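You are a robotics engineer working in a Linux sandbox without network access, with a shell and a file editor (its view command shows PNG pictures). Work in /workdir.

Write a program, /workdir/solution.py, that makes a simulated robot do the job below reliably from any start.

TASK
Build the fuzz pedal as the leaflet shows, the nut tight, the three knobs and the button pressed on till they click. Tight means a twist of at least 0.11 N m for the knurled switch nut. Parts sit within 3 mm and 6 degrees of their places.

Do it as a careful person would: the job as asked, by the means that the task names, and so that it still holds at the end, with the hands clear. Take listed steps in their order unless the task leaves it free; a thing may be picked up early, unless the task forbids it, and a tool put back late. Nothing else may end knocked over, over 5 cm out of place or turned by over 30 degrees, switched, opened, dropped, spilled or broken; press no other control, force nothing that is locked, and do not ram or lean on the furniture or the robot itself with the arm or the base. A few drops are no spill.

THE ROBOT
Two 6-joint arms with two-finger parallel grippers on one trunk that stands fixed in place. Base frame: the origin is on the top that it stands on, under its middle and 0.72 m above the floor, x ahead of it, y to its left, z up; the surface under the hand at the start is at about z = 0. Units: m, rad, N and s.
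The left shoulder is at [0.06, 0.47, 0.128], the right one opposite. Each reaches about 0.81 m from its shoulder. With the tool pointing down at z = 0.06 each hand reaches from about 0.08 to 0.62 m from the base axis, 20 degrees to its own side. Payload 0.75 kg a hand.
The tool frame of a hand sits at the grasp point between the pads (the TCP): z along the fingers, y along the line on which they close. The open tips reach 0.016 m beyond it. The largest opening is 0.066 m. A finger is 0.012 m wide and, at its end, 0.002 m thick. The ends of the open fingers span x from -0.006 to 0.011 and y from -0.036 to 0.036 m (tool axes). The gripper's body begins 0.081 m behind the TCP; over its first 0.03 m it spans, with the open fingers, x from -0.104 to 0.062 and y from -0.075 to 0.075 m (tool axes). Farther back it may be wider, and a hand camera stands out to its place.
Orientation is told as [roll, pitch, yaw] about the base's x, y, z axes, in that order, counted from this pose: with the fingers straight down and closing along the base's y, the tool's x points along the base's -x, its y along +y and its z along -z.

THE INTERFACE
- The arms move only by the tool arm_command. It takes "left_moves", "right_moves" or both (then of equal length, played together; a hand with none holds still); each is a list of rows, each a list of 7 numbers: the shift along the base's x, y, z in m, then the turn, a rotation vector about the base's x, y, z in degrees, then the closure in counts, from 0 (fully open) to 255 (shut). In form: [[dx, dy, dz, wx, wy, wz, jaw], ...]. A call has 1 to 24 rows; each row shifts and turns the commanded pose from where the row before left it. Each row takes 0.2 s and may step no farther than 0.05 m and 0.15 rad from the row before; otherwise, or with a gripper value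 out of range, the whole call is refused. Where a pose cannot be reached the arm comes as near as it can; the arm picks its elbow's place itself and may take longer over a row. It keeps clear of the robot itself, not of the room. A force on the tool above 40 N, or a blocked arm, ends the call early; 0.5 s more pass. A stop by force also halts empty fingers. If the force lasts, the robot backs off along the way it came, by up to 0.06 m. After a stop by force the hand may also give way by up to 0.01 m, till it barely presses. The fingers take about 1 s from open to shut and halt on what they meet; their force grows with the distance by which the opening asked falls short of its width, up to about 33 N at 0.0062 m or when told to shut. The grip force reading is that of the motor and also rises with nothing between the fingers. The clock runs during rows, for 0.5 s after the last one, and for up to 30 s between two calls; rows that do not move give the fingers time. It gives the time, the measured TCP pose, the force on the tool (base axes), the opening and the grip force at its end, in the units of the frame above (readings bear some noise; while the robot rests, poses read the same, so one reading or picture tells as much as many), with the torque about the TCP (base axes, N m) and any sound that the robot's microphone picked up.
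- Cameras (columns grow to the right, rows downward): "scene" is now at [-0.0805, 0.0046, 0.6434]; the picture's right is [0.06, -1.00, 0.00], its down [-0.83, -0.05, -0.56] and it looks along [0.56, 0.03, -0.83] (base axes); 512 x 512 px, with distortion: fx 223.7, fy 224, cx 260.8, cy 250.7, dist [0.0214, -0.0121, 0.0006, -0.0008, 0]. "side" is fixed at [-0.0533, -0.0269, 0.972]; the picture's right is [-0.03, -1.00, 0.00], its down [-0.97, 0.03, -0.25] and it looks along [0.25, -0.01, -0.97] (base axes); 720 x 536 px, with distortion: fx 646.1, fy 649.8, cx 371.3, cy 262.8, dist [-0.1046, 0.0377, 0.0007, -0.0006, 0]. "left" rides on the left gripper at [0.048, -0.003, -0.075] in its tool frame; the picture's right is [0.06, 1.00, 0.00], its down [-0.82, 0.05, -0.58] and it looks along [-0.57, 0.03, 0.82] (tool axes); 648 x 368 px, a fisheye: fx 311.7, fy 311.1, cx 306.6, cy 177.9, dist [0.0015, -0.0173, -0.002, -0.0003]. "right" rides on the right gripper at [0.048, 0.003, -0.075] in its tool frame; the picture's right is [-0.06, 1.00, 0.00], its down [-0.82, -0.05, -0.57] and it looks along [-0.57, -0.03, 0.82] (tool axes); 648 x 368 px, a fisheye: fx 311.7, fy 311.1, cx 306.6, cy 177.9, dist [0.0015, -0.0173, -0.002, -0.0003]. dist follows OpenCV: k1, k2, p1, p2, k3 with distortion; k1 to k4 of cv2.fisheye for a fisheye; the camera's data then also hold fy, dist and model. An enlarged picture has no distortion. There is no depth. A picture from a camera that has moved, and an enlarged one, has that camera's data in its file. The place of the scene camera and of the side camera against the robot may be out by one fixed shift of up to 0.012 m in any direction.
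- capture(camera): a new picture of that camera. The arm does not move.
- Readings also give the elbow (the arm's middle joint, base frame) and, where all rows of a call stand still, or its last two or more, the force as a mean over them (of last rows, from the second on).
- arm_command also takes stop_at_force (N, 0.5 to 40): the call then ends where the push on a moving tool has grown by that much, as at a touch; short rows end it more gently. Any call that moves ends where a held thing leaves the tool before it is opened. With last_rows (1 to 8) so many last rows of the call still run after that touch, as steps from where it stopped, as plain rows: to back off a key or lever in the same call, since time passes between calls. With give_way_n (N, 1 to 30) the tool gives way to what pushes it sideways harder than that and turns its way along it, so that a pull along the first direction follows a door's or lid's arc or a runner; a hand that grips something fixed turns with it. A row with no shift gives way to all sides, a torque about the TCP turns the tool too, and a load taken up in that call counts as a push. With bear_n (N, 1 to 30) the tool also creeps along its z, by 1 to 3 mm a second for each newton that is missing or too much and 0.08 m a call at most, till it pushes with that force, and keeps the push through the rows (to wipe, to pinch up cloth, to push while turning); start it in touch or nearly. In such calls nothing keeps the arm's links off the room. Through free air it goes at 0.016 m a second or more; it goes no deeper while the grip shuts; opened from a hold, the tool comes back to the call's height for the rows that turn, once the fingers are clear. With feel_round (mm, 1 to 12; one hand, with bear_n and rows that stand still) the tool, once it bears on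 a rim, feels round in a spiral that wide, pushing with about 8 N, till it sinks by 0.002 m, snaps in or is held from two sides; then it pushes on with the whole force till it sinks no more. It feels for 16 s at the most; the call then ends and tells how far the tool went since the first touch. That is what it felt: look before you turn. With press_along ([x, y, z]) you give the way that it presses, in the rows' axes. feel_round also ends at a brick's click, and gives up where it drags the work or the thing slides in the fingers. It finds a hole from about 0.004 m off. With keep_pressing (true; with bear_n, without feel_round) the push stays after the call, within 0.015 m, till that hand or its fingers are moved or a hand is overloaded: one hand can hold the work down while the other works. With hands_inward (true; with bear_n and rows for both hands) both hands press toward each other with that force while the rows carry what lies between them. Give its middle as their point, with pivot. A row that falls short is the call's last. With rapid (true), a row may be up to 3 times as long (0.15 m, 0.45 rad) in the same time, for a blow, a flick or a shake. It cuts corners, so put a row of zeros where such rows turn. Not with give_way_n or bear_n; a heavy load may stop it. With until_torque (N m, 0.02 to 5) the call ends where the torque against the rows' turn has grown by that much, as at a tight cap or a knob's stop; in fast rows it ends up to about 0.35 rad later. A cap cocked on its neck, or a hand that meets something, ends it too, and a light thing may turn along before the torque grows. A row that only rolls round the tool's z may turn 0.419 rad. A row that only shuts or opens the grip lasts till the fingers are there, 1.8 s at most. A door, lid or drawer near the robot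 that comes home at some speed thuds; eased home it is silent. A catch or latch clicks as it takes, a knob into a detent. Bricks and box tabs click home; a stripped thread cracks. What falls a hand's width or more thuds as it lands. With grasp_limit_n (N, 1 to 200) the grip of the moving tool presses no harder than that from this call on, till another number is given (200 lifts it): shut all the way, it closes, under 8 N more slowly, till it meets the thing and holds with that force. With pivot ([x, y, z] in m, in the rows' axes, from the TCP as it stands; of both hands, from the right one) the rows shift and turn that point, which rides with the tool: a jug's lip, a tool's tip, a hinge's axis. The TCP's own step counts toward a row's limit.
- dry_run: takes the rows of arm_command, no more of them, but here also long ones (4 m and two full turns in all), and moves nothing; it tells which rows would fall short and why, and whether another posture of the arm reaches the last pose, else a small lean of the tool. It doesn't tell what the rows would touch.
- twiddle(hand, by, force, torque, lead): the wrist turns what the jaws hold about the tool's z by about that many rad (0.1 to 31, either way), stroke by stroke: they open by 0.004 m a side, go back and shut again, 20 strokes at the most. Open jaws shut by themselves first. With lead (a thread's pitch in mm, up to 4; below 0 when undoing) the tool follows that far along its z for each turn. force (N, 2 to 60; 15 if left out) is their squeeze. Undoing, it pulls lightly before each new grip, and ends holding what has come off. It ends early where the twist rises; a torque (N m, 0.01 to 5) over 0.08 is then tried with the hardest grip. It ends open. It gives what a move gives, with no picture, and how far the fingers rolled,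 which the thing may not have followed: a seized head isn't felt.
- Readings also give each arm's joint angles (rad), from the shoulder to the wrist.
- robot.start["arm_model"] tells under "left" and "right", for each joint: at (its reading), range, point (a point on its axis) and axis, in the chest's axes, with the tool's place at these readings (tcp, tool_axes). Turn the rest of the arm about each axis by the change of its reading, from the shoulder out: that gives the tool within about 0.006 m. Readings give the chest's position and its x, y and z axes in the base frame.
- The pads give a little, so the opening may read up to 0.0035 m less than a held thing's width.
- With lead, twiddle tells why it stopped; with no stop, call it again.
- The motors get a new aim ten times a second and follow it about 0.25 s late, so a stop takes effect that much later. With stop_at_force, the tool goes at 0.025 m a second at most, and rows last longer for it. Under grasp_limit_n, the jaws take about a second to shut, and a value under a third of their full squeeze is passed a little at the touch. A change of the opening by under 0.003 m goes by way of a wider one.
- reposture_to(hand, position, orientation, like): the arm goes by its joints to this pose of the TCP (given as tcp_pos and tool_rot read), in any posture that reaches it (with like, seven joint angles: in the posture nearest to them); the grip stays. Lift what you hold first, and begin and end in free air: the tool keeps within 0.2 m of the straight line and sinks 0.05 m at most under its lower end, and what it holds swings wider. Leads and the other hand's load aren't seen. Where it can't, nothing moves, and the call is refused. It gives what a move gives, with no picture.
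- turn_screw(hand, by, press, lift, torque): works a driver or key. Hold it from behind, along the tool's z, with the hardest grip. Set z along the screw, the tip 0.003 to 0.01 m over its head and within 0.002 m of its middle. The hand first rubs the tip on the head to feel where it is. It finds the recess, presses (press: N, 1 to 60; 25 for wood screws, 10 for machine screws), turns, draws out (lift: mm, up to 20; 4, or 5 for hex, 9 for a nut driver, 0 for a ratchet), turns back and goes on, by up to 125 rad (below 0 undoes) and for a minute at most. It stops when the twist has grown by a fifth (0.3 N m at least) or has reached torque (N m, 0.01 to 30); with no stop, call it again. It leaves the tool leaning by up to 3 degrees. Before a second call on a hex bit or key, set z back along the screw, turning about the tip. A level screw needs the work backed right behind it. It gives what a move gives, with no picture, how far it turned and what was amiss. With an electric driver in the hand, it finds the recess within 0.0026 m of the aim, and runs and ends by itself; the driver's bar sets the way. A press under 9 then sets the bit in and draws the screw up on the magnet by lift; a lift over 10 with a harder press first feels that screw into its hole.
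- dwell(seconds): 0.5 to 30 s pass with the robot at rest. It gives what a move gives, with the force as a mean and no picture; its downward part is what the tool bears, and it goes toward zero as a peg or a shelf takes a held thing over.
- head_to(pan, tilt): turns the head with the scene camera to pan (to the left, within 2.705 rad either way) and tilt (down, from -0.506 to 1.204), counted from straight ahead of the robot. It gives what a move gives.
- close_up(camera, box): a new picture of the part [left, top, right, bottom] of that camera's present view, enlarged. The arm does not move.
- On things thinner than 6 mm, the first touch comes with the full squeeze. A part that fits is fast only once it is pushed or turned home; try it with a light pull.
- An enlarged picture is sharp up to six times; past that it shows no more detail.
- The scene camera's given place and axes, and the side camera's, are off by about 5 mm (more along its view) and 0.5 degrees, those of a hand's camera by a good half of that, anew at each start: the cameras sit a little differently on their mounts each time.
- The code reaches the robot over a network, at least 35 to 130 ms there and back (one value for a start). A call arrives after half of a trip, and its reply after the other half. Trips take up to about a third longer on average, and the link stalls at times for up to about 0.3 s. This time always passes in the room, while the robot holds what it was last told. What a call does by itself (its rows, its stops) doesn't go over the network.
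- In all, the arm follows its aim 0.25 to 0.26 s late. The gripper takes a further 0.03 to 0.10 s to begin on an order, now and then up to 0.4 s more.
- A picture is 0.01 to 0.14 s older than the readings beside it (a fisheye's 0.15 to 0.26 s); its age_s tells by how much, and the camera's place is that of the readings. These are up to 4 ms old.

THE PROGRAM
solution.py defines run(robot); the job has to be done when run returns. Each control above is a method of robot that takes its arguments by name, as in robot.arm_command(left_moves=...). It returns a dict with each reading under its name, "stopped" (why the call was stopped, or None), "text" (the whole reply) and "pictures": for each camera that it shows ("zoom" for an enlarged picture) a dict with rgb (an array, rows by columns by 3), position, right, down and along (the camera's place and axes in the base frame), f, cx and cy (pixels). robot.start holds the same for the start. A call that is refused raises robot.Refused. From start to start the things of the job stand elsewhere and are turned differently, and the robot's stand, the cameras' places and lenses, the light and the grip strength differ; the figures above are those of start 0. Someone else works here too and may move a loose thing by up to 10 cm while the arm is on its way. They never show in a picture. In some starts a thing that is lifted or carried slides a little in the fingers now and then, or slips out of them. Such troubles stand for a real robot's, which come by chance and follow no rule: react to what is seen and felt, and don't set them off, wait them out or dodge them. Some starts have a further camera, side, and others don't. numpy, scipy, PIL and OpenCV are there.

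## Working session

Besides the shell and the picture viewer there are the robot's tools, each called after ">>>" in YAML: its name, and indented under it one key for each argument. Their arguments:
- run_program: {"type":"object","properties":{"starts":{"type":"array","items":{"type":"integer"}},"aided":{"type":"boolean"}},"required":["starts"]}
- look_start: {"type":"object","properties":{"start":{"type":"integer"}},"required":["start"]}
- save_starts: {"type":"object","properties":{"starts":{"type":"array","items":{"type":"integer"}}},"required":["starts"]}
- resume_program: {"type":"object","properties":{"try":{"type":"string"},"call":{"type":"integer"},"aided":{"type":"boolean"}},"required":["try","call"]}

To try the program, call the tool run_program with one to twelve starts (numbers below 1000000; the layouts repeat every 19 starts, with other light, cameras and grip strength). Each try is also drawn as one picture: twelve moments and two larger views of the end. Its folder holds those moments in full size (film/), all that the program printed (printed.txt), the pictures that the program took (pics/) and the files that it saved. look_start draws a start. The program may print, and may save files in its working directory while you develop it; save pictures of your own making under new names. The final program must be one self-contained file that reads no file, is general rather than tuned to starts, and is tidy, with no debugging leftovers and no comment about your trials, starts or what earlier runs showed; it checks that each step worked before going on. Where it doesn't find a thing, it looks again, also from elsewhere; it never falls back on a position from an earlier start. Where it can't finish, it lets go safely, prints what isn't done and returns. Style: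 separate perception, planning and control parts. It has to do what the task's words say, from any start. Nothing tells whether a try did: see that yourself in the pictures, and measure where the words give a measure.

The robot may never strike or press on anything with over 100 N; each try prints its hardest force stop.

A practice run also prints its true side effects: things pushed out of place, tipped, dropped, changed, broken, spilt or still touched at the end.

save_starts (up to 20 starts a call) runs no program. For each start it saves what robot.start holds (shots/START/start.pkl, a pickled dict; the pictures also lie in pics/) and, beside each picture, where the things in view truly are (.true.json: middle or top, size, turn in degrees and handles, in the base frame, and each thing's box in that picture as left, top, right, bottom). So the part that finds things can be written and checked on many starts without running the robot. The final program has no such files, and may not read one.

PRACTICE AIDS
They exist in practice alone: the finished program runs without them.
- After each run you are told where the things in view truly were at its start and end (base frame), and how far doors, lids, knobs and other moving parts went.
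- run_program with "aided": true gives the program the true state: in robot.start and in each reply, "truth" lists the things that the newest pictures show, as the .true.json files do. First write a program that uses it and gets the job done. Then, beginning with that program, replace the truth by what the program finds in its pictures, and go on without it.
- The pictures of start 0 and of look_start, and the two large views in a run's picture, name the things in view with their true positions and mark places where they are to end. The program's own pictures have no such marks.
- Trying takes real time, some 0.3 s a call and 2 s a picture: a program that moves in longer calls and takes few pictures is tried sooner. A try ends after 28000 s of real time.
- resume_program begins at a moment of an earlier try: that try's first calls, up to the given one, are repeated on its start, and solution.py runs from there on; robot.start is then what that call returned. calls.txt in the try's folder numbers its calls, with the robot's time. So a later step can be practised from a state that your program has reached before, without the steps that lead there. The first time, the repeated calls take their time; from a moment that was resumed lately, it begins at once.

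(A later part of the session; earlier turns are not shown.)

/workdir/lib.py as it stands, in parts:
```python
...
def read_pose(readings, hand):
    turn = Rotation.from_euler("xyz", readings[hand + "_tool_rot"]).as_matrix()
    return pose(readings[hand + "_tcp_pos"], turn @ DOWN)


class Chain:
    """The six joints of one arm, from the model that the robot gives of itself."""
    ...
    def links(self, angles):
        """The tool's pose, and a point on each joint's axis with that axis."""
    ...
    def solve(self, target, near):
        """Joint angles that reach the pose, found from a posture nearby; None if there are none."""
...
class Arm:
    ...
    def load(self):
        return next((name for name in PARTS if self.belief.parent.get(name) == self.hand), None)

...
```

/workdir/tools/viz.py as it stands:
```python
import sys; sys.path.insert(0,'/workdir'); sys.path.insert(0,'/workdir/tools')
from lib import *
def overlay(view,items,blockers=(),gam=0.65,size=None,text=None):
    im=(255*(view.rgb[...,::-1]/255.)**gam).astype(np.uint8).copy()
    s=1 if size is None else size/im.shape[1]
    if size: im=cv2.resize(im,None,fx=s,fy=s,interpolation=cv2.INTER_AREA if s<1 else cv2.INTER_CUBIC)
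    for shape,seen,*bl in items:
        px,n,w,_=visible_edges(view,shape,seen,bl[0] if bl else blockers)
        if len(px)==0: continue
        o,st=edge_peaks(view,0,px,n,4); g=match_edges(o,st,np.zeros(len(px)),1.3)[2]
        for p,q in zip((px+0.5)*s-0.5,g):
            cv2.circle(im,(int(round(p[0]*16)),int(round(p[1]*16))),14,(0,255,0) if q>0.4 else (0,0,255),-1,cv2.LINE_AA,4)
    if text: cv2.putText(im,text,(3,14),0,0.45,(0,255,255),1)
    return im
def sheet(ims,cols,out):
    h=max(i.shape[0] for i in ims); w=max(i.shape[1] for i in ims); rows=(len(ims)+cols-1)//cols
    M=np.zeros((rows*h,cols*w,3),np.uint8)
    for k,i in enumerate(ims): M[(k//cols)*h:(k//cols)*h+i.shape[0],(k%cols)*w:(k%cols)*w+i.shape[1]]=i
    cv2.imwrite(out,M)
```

```bash
cd /workdir && cat > tools/an4.py <<'EOF'
from viz import *
import pickle
np.set_printoptions(linewidth=220,suppress=True)
for run in ('008_start19','008_start20'):
    st=pickle.load(open(f'/workdir/runs/{run}/start.pkl','rb')); S=pickle.load(open(f'/workdir/runs/{run}/steps.pkl','rb'))
    h=S[0][0]; ch=Chain(st,h)
    Q=np.array([ch.solve(read_pose(s[3],h),s[2]) for s in S]); C=np.array([s[2] for s in S]); TAU=[]
    for s,q in zip(S,Q):
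        T,p,a=ch.links(q); TAU.append(-(np.cross(a,T[:3,3]-p)@s[3][h+'_force']+a@s[3][h+'_torque']))
    TAU=np.array(TAU); L=C-Q
    for j in range(6):
        A=np.c_[L[:,j],np.ones(len(L))]; k=np.linalg.lstsq(A,TAU[:,j],rcond=None)[0]
        m=np.array([s[1]==j for s in S])
        print(j,'k',k.round(2),'res',(TAU[:,j]-A@k).std().round(3),'tau',(TAU[m,j]*100).round().astype(int))
    print('elbow tau',(TAU[:60,2]*100).round().astype(int)); print('elbow lag',(L[:60,2]*1000).round().astype(int))
    print('shoul tau',(TAU[:30,1]*100).round().astype(int)); print('shoul lag',(L[:30,1]*1000).round().astype(int))
    print('pitch tau',(TAU[:60,4]*100).round().astype(int)); print('pitch lag',(L[:60,4]*1000).round().astype(int))
EOF
cd tools && python3 an4.py
```

```text
0 k [21.94  0.04] res 0.251 tau [-16  13  50   9   4  26  -6  15 -27  19 -27 -19  18   0 -28 -40  -7  47  27  -8   2  -4   1 -11  39   3  18  12  13  26]
1 k [43.92  0.42] res 0.786 tau [ 159  -51  150   12  116  173  214 -123   71  -85 -166 -174 -107   57  -46 -192  -83 -219  -83 -103 -221 -126  -64   -1  -27  104 -111  140  109   81]
2 k [164.37  -2.3 ] res 1.723 tau [  46  206  202   38   86  241  -43  190 -310 -104 -394 -171 -317 -365 -284 -358 -360 -262 -324 -365 -417 -268  132  165 -320   92  285  -93  -79  -39]
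3 k [16.3  -0.04] res 0.133 tau [-18  13  19  23   3  19   9   4  24 -13   7  -5  -9 -15   3 -10 -13 -22 -12   8 -19  -9 -23  10  18  -2  21  24   3  30]
4 k [54.52  0.15] res 1.145 tau [  70 -130  120    7    7    5  -56   98  -39   95 -119  -88 -111  -18   26  -53 -113  -85 -134  -26  -40 -138   -2  107  186  -32  -11  134   95   99]
5 k [ 3.25 -0.01] res 0.026 tau [-2  3 -1  4  4  4  1  2  1  0 -1 -6 -3  0  1  0 -5  0  0  1 -5 -1 -3  1  4 -1  0  6  0  3]
elbow tau [-300 -277 -240 -278 -359 -258 -296 -394 -322 -379 -336 -215 -254 -248   23   45 -330 -324  -72  -24  -75 -152  -35   74 -108  140  -17 -123 -115  -90  207 -304    9 -118   27  157  142 -385  211 -113 -168 -227  -50
  449  342  116  300   50  264  210   65  183  271  254   75  334 -226  194  161  164]
elbow lag [ 1  1  1 -1  1  2  1  4  5  7  6 13 13 13 13 13 14 13 14 14 13 14 14 14 13 14 12 12 13 13 13 13 14 13 10 12  8  7 10  8 10 15 16 16 15 11 12 12 12 14 15 14 13 13 13 10 12 10 10 10]
shoul tau [ -95  -79  -12  -46 -117   -3  -90 -120  -51  -81  -61  -15  -47  -87   74   75 -119 -102   -5  -14  -29  -43   22   63  -28   79   27  -21   -5  -27]
shoul lag [  0   0   0   1   0  -1   0  -1  -2  -2  -2  -9  -9  -8  -9  -9  -9 -10 -10 -10  -9  -9  -9  -9  -9 -10  -9  -9 -10 -10]
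pitch tau [-174 -183 -186 -196 -210 -201 -193 -229 -218 -242 -218 -148 -165 -139  -29  -15 -186 -187  -49  -11  -41  -76  -35   28  -69   68  -27  -78  -79  -48   64 -196  -93  -96  -42   15  -17 -226  110  -22  -40  -71    0
  309  303  212  259  172  253  206  173  203  224  192   75  189 -105   60   51   67]
pitch lag [  0  -1   0   2   0   0   0   0  -1  -2  -1  -9 -10  -9  -9  -9 -10  -8  -9  -9  -9  -9  -9  -9  -9 -10  -9  -9  -9  -9  -8 -10 -11  -6  -4  -7  -4  -7  -5  -4  -9 -15 -16  -7  -5  -5  -8  -8  -7 -10 -11 -12 -10  -5
  -5  -2  -7  -3  -3  -2]
0 k [54.67 -0.09] res 0.241 tau [-22 -26   8  17  -9  -3  -6 -34 -15 -15   9 -64 -38 -57 -13 -10 -13 -12 -26 -44 -50 -51  -5  22   3 -37  -8   6  17  11]
1 k [54.37  0.64] res 0.866 tau [ 183   85   82   80  -22   73   90  101   -3  -69 -198 -187  -18  -30 -218  -33 -214 -112 -248 -111   25 -203  -56    3   -8  -84  -39   95  111  161]
2 k [286.76  -2.46] res 1.757 tau [-105  151  195  188   57   69  165  214 -218 -369 -346 -431  -96 -345 -358 -396 -366 -387 -394 -414 -391 -341  140  227  195  115  249  168  207  210]
3 k [18.3  -0.02] res 0.137 tau [ 22  21  21   1   4   2  14  14   9 -22 -10 -24 -29 -22  -5   4 -26  10 -10 -13 -16   1  -4  17   8  -5  13   9  34   2]
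4 k [105.49  -0.45] res 1.239 tau [  40   62  -34  -65  216 -210   -8 -171 -104 -240 -173  -75 -108  -61  -73   93   96   57  -69  101   97   45  171  -39  -37   69 -101 -203 -144 -142]
5 k [ 1.61 -0.01] res 0.025 tau [-3  0  1  1 -1  1  2 -1 -5 -1 -5 -4 -2 -4 -1 -6 -5 -5 -5 -1 -6 -2 -7 -1  0  3 -1 -2 -1  0]
elbow tau [-227 -129 -210 -192 -386 -399 -294 -295 -189 -300 -234 -170  -26 -137 -171 -183 -218 -149 -166 -329 -296   46 -172  -98   -1   97   11  195   49   76  263  -84  -51  -72 -293  -91  -69  -26 -145 -233 -403 -312  115
  288 -158  365   69  268  -47  217  455   79  194  303  120  -79 -161  101  142  147]
elbow lag [ 0  0  0  0 -1  0  1  1  1  2  1  2  1  3  1  3  3  4  4  5  5  6  6  5  5  7  6  5  4  4  3  4  2  3  3  4  6  3  3  3  6  9  9  9  8  9 10  9 10 10  8  7  7  9  8  8  8  8  8  7]
shoul tau [ -24   66   29   -7  -47 -126  -32  -47   14  -16  -15    6   51   -3   12    1  -46   20   -1 -118  -89   76  -59   31   40   97   87  127   33   52]
shoul lag [ 0  0  0  0 -1 -2 -2 -3 -3 -3 -4 -5 -5 -6 -5 -6 -6 -6 -7 -7 -7 -8 -8 -8 -8 -9 -8 -8 -7 -7]
pitch tau [-159 -154 -198 -169 -288 -253 -219 -209 -175 -243 -196 -148  -65 -122 -148 -152 -157 -132 -137 -191 -176  -18 -105 -104  -38    9  -48   81   18   30  102 -104  -79 -102 -205 -126 -119  -84  -95 -161 -206 -141   83
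  240   -2  290  179  253  103  215  333  181  166  223  100   -6 -112   19   40   23]
pitch lag [ 0  1  1  1  2  2  2  2  2  2  3  3  4  2  4  4  3  3  2  3  3  1  1  3  3  1  1  3  3  3  7  5  9  8  0  0  2  4  4  0 -3 -6 -4  0 -5  2  0 -1 -4 -4  0 -1 -3  2  2  3  0  3  4  5]
```

```bash
cd /workdir; ls; wc -l src/*.py tools/*.py; cat build.sh; ls runs
```

```text
__pycache__
build.sh
lib.py
pics
runs
shots
solution.py
src
start0
tools
v
   24 src/00_head.py
   79 src/10_geometry.py
  124 src/20_shape.py
  164 src/25_parts.py
  201 src/30_fit.py
  101 src/35_belief.py
   97 src/45_eyes.py
   87 src/50_kinematics.py
   84 src/55_room.py
   81 src/60_grasps.py
  137 src/70_arm.py
  116 src/80_steps.py
   19 tools/an1.py
   30 tools/an2.py
   19 tools/an3.py
   17 tools/an4.py
   29 tools/calib0.py
   42 tools/calib1.py
   73 tools/dev.py
    7 tools/ed.py
   43 tools/fing.py
   70 tools/harness.py
   14 tools/mont.py
   36 tools/pshapes.py
   14 tools/t_fing.py
   19 tools/viz.py
 1727 total
#!/bin/bash
cd /workdir; cat src/*.py > lib.py; python3 -c "import lib" && if [ "$1" = s ]; then cp lib.py solution.py; fi
002_start0
003_start1
003_start2
003_start3
004_start0
005_start0
006_start7
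007_start8
008_start19
008_start20
009_start21
010_start7
011_start7
012_start7
013_start7
```

```bash
cd /workdir; cat src/00_head.py src/10_geometry.py src/20_shape.py src/25_parts.py
```

```text
"""Assemble the fuzz pedal: battery, circuit board, shell, washer, nut, three knobs, button.

The file has four parts: geometry helpers, perception (part models, edge fitting, the search of
the table, the estimate of where everything truly is), planning (kinematics, clearance, choice
of grasps) and control (arm servo, picking, fitting, the job itself).
Poses are 4x4 matrices; lengths are in metres unless a name or docstring says millimetres.
"""
import copy
import functools
import itertools
from dataclasses import dataclass, field

import cv2
import numpy as np
from scipy.linalg import block_diag
from scipy.spatial import ConvexHull
from scipy.spatial.transform import Rotation

MM = 1e-3
DEG = np.pi / 180
EX, EY, EZ = np.eye(3)
HANDS = ("left", "right")


# ======================================================================================
# Geometry
# ======================================================================================

def rot(vector):
    return cv2.Rodrigues(np.asarray(vector, float))[0]


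def rotvec(matrix):
    return cv2.Rodrigues(np.array(matrix, float))[0][:, 0]


def pose(position=(0, 0, 0), rotation=np.eye(3)):
    out = np.eye(4)
    out[:3, :3], out[:3, 3] = rotation, position
    return out


def inverse(frame):
    return pose(-frame[:3, :3].T @ frame[:3, 3], frame[:3, :3].T)


def apply(frame, points):
    return np.asarray(points, float) @ frame[:3, :3].T + frame[:3, 3]


def nudged(frame, step):
    """The frame shifted by step[:3] and turned by step[3:], both in its own axes."""
    return frame @ pose(step[:3], rot(step[3:]))


def offset(frame, other):
    """The step that `nudged` needs to bring `frame` to `other`."""
    between = inverse(frame) @ other
    return np.r_[between[:3, 3], rotvec(between[:3, :3])]


def shifted(frame, shift):
    """The frame moved along the outer axes."""
    return pose(frame[:3, 3] + shift, frame[:3, :3])


def blend(first, second, share):
    turn = rotvec(second[:3, :3] @ first[:3, :3].T)
    return pose(first[:3, 3] + share * (second[:3, 3] - first[:3, 3]), rot(share * turn) @ first[:3, :3])


def skew(v):
    return np.array([[0, -v[2], v[1]], [v[2], 0, -v[0]], [-v[1], v[0], 0]])


def unit(vector):
    vector = np.asarray(vector, float)
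    return vector / np.maximum(np.linalg.norm(vector, axis=-1, keepdims=True), 1e-12)


def wrap(angle):
    return (angle + np.pi) % (2 * np.pi) - np.pi


def yaw_of(frame):
    return np.arctan2(frame[1, 0] - frame[0, 1], frame[0, 0] + frame[1, 1])


def tilt_of(frame):
    return np.arccos(np.clip(frame[2, 2], -1, 1))


def spread(shift, turn):
    """Covariance of a step with these standard deviations (a number or three for each)."""
    return np.diag(np.r_[np.broadcast_to(shift, 3), np.broadcast_to(turn, 3)] ** 2)


def carried_over(between):
    """Matrix that turns a small step of a frame into the step of `frame @ between`."""
    back = between[:3, :3].T
    return np.block([[back, -back @ skew(between[:3, 3])], [np.zeros((3, 3)), back]])


# ======================================================================================
# Perception: models of the parts
# ======================================================================================

class Shape:
    """Edges and solids of a part, given in millimetres in the part's own frame.

    An edge between two faces counts fully where it is an outline, and by its `crease` factor
    where both faces are in sight, since faces of one colour may differ little.
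    """

    def __init__(self, spacing):
        self.spacing = spacing
        self.samples = np.zeros((0, 14))    # point, tangent, two face normals, weight, crease factor
        self.hulls, self.cones, self.outlined, self.extent = [], [], [], []

    def _add(self, points, tangents, faces, weight, crease):
        if weight > 0:
            vectors = [np.broadcast_to(v, points.shape) for v in (points * MM, tangents, *faces)]
            self.samples = np.vstack([self.samples, np.c_[np.hstack(vectors), np.tile((weight, crease), (len(points), 1))]])

    def _shares(self, length):
        count = max(2, int(round(length / self.spacing)))
        return (np.arange(count) + 0.5) / count

    def line(self, start, end, faces=(EZ, -EZ), weight=1.0, crease=1.0):
        start, way = np.array(start, float), np.subtract(end, start)
        self._add(start + self._shares(np.linalg.norm(way))[:, None] * way, unit(way), faces, weight, crease)

    def rectangle(self, x, y, z, weight=1.0, crease=1.0, face=None):
        """A printed rectangle or, with `face`, the rim of a box's top or bottom."""
        corners = [(x[0], y[0], z), (x[1], y[0], z), (x[1], y[1], z), (x[0], y[1], z)]
        for k, side in enumerate((-EX, -EY, EX, EY)):
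            self.line(corners[k], corners[k - 1], (EZ, EZ) if face is None else (face, side), weight, crease)

    def ring(self, x, y, z, radius, weight=1.0, crease=1.0, face=None, slope=0.0):
        """A printed ring or a hole or, with `face`, the rim of a round solid."""
        angles = 2 * np.pi * self._shares(max(2 * np.pi * radius, 12 * self.spacing))
        out = np.c_[np.cos(angles), np.sin(angles), 0 * angles]
        faces = (EZ, EZ) if face is None else (face, out - slope * EZ)
        self._add((x, y, z) + radius * out, np.cross(EZ, out), faces, weight, crease)

    def hull(self, corners):
        """A convex solid that hides things but adds no edges."""
        corners = np.array(corners, float) * MM
        self.hulls.append(np.unique(ConvexHull(corners).equations.round(7), axis=0))
        self.extent += list(corners)

    def box(self, x, y, z, top=1.0, side=1.0, foot=1.0, crease=0.4):
        self.hull(list(itertools.product(x, y, z)))
        self.rectangle(x, y, z[1], top, crease, EZ)
        self.rectangle(x, y, z[0], foot, crease, -EZ)
        for i, j in itertools.product((0, 1), repeat=2):
            self.line((x[i], y[j], z[0]), (x[i], y[j], z[1]), ((2 * i - 1) * EX, (2 * j - 1) * EY), side, crease)

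    def cone(self, x, y, z, radius, top=1.0, side=1.0, foot=1.0, crease=0.4):
        """An upright cylinder or, with two radii, the stump of a cone."""
        radius = np.broadcast_to(radius, 2)
        solid = np.array([x, y, z[0], z[1], radius[0], radius[1]]) * MM
        slope = (radius[1] - radius[0]) / (z[1] - z[0])
        self.cones.append(solid)
        self.extent += [np.array([x + sign * max(radius), y + sign * max(radius), h]) * MM for sign, h in zip((-1, 1), z)]
        self.ring(x, y, z[0], radius[0], foot, crease, -EZ, slope)
        self.ring(x, y, z[1], radius[1], top, crease, EZ, slope)
        if side > 0:
            self.outlined.append((solid, self._shares(z[1] - z[0]), side))

    def edges(self, eye):
        """Points, tangents and weights of all edges, with the round solids' outlines for this eye."""
        sight = eye - self.samples[:, :3]
        facing = sum((sight * self.samples[:, k:k + 3]).sum(1) > 0 for k in (6, 9))
        weights = [self.samples[:, 12] * np.where(facing == 2, self.samples[:, 13], facing)]
        points, tangents = [self.samples[:, :3]], [self.samples[:, 3:6]]
        for (x, y, z0, z1, r0, r1), shares, weight in self.outlined:
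            slope, away = (r1 - r0) / (z1 - z0), np.hypot(eye[0] - x, eye[1] - y)
            cosine = (r0 + slope * (eye[2] - z0)) / max(away, 1e-9)
            if abs(cosine) < 0.95:
                for sign in (-1, 1):
                    angle = np.arctan2(eye[1] - y, eye[0] - x) + sign * np.arccos(cosine)
                    out = np.array([np.cos(angle), np.sin(angle), 0])
                    way = (r1 - r0) * out + (z1 - z0) * EZ
                    points.append(np.array([x, y, z0]) + r0 * out + shares[:, None] * way)
                    tangents.append(np.tile(unit(way), (len(shares), 1)))
                    weights.append(np.full(len(shares), weight))
        return np.vstack(points), np.vstack(tangents), np.concatenate(weights)

    def hides(self, points, eye, margin):
        """Which points the solids, grown by the margin, hide from the eye."""
        rays = eye - points
        rays = np.where(np.abs(rays) < 1e-9, 1e-9, rays)
        hidden = np.zeros(len(points), bool)
        for planes in self.hulls:
            rate = rays @ planes[:, :3].T
            crossing = (margin - planes[:, 3] - points @ planes[:, :3].T) / np.where(rate == 0, 1e-12, rate)
            hidden |= np.where(rate < 0, crossing, 0).max(1) < np.where(rate >= 0, crossing, 1).min(1).clip(max=1)
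        flat = (rays[:, :2] ** 2).sum(1)
        for x, y, z0, z1, r0, r1 in self.cones:
            near, far = (z0 - margin - points[:, 2]) / rays[:, 2], (z1 + margin - points[:, 2]) / rays[:, 2]
            enter, leave = np.maximum(np.minimum(near, far), 0), np.minimum(np.maximum(near, far), 1)
            start = points[:, :2] - (x, y)
            closest = np.clip(-(start * rays[:, :2]).sum(1) / flat, enter, leave)
            for at in (closest, enter, leave):
                radius = r0 + (r1 - r0) * (points[:, 2] + at * rays[:, 2] - z0) / (z1 - z0) + margin
                hidden |= (enter < leave) & (np.linalg.norm(start + at[:, None] * rays[:, :2], axis=1) < radius)
        return hidden

    def distance(self, points):
        """How far each point lies outside the solids; near a corner the figure is a little low."""
        gaps = [(points @ planes[:, :3].T + planes[:, 3]).max(1) for planes in self.hulls]
        for x, y, z0, z1, r0, r1 in self.cones:
            aside = np.hypot(points[:, 0] - x, points[:, 1] - y) - max(r0, r1)
            gaps.append(np.maximum(aside, np.maximum(z0 - points[:, 2], points[:, 2] - z1)))
        return np.min(gaps, 0)

    def bounds(self):
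        return np.min(self.extent, 0), np.max(self.extent, 0)

    def corners(self):
        return np.array(list(itertools.product(*zip(*self.bounds()))))

    def middle(self):
        return np.mean(self.bounds(), 0)


# Part frames have their origin in the middle of the underside, with z up. The base's switch is at
# its -y end; the battery's terminals face its +x; a knob's pointer lies along its +y.
SWITCH = (0, -39)
SHAFTS = {"red": (-16, 40), "cream": (16, 40), "blue": (0, 16)}


def base_shape():
    shape = Shape(2.0)
    shape.box((-28.6, 28.6), (-55.6, 55.6), (0, 3.9), side=0, foot=0.4)
    for y in (-25, 5):
        shape.box((-19.9, 19.9), (y - 0.72, y + 0.72), (3.9, 7.7), crease=0)
    for sign in (-1, 1):
        shape.box((sign * 25.7 - 0.72, sign * 25.7 + 0.72), (-17.9, -2.1), (3.9, 7.7), crease=0)
        shape.cone(sign * 19, 14, (3.9, 9.9), 3.9)
        shape.cone(sign * 19, 14, (9.9, 16), 2, top=0, foot=0)
        shape.cone(sign * 19, 14, (16, 20), (2, 0.7), top=0, foot=0)
    shape.box((-19.9, 19.9), (44.3, 49.2), (3.9, 9.9), top=0.6, side=0.6, foot=0.6)
    shape.box((-8.8, 8.8), (SWITCH[1] - 8.8, SWITCH[1] + 8.8), (3.9, 30), crease=0.2)
    return switch_shape(shape)


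def switch_shape(shape):
    """Adds the switch's threaded bush and its plunger."""
    shape.cone(*SWITCH, (30, 43.5), 5.8, top=0.5, foot=0)
    shape.cone(*SWITCH, (43.5, 55.2), 4, foot=0, crease=0)
    shape.cone(*SWITCH, (55.2, 58), (4, 1.5), top=0, side=0.5, foot=0)
    return shape


def battery_shape():
    shape = Shape(1.3)
    shape.box((-22.8, 22.8), (-12.62, 12.62), (0.35, 16.6), crease=0.1)
    shape.rectangle((9.4, 21.3), (-11.2, 11.2), 17.3)
    return shape


def board_shape():
    shape = Shape(1.3)
    shape.box((-24.4, 24.4), (-21.9, 21.9), (0.1, 1.5), side=0, crease=0.1)
    for sign in (-1, 1):
        shape.ring(sign * 19, -16, 1.5, 2.58)
    for x, y in SHAFTS.values():
        shape.cone(x, y - 30, (1.5, 20.05), 7.8, crease=0.2)
        shape.cone(x, y - 30, (20.05, 31.7), 3, top=0.7, foot=0.5, crease=0)
        shape.cone(x, y - 30, (31.7, 33.8), (3, 1.05), top=0.5, side=0.5, foot=0, crease=0)
    return shape


def shell_shape():
    shape = Shape(2.0)
    shape.box((-29, 29), (-56, 56), (0, 29), crease=0.6)
    shape.ring(*SWITCH, 29, 6.53)
    for x, y in SHAFTS.values():
        shape.ring(x, y, 29, 3.97)
    return shape


def ring_shape(outer, inner, height):
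    shape = Shape(0.8)
    shape.cone(0, 0, (0, height), outer, crease=0.7)
    shape.ring(0, 0, height, inner)
    return shape


def button_shape():
    shape = Shape(0.8)
    shape.cone(0, 0, (0, 10.8), 12)
    shape.ring(0, 0, 8, 12, weight=0.2, face=-EZ)
    return shape


def knob_shape(pointer=True):
    shape = Shape(0.8)
    shape.cone(0, 0, (0, 14.4), 8.45, crease=0.2)
    shape.cone(0, 0, (14.4, 16), (8.45, 7), foot=0, crease=0.2)
    shape.ring(0, 0, 10.1, 8.45, weight=0.2, face=-EZ)
    if pointer:
        shape.rectangle((-0.82, 0.82), (0, 7), 16.2, weight=2)
    return shape


FULL_OPENING = 66.0                     # mm
PADS = np.array([2.4, 0, 11]) * MM      # the middle of the pads in the tool frame


@functools.lru_cache(maxsize=64)
def finger_shape(opening):
    """Both fingers in the tool frame, at an opening in millimetres, as the hand's camera sees them."""
    shape = Shape(1.0)
    for sign in (-1, 1):
        inner, outer = sign * opening / 2, sign * (opening / 2 + 1.46)
        shape.line((7.45, inner, 16), (-2.65, inner, 16), weight=3)
        shape.line((7.45, inner, 16), (7.45, outer, 16), weight=3)
        shape.line((-2.65, inner, 16), (-13.15, inner + sign * 2.91, -14))
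        shape.line((7.45, outer, 16), (14.4, outer + sign * 10.44, -14))
        shape.hull([(2.4 + x * half, y, z) for x in (-1, 1) for half, y, z in (
            (4.8, inner + sign * 0.3, 15.7), (4.8, outer - sign * 0.3, 15.7),
            (25, inner + sign * 6.2, -44), (17, outer + sign * 20, -44))])
    return shape


def tray_shape(length, width):
    shape = Shape(4.0)
    shape.box((-length / 2, length / 2), (-width / 2, width / 2), (0, 8), side=0, foot=0.5)
    return shape


def solid(x, y, z):
    shape = Shape(10.0)
    shape.hull(list(itertools.product(x, y, z)))
    return shape


def pillar(*steps):
    """Upright cylinders on one axis, each given as (radius, foot, top)."""
    shape = Shape(3.0)
    for radius, foot, top in steps:
        shape.cone(0, 0, (foot, top), radius)
    return shape


def leaflet_shape():
    """The row of leaflets; the origin lies on their front foot line, and they lean back along x."""
    shape = Shape(10.0)
    shape.hull([(x, y, z) for y in (-900, 900) for x, z in ((0, 0), (200, 0), (200, 270), (95, 270))])
    return shape


@dataclass
class Grip:
    centre: tuple               # where the middle of the pads goes (mm)
    width: float                # of the part between the pads (mm)
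    turns: tuple = tuple(range(0, 360, 15))     # of the closing line from the part's y (degrees)


@dataclass
class Part:
    label: str
    shape: Shape
    grips: list
    seat: tuple = (0, 0, 0)     # its place on the base (mm)
    entry: float = 0.0          # how far above its seat it first meets what guides it (mm)
    round: bool = False         # whether every turn about its axis looks and fits the same
    drop: float = 0.0           # how far above its seat it is let go (mm)


def knob_part(colour):
    return Part(colour + " knob", knob_shape(), [Grip((0, 0, 9.5), 17)], (*SHAFTS[colour], 34), 10)


PARTS = {
    "base": Part("base", base_shape(), [Grip((*SWITCH, 21), 17.6, (0, 90, 180, 270))]),
    "battery": Part("battery", battery_shape(), [Grip((1, 0, 12), 48, (90, 270))], (-1, -10, 4), 4),
    "board": Part("circuit board", board_shape(), [Grip((0, 10, 13), 47.6, (90, 270))], (0, 30, 10), 10),
    "shell": Part("shell", shell_shape(), [Grip((0, 0, 19), 58, (90, 270))], (0, 0, 4), 27),
    "washer": Part("washer", ring_shape(10.45, 6.5, 2.5), [Grip((0, 0, 2), 21)], (*SWITCH, 33), 25, True, 6),
    "nut": Part("nut", ring_shape(10.5, 6.4, 8), [Grip((0, 0, 6.5), 21)], (*SWITCH, 35.5), 22.5, True, 8),
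    "red": knob_part("red"),
    "cream": knob_part("cream"),
    "blue": knob_part("blue"),
    "button": Part("button", button_shape(), [Grip((0, 0, 7), 24)], (*SWITCH, 50), 8, True),
}
```

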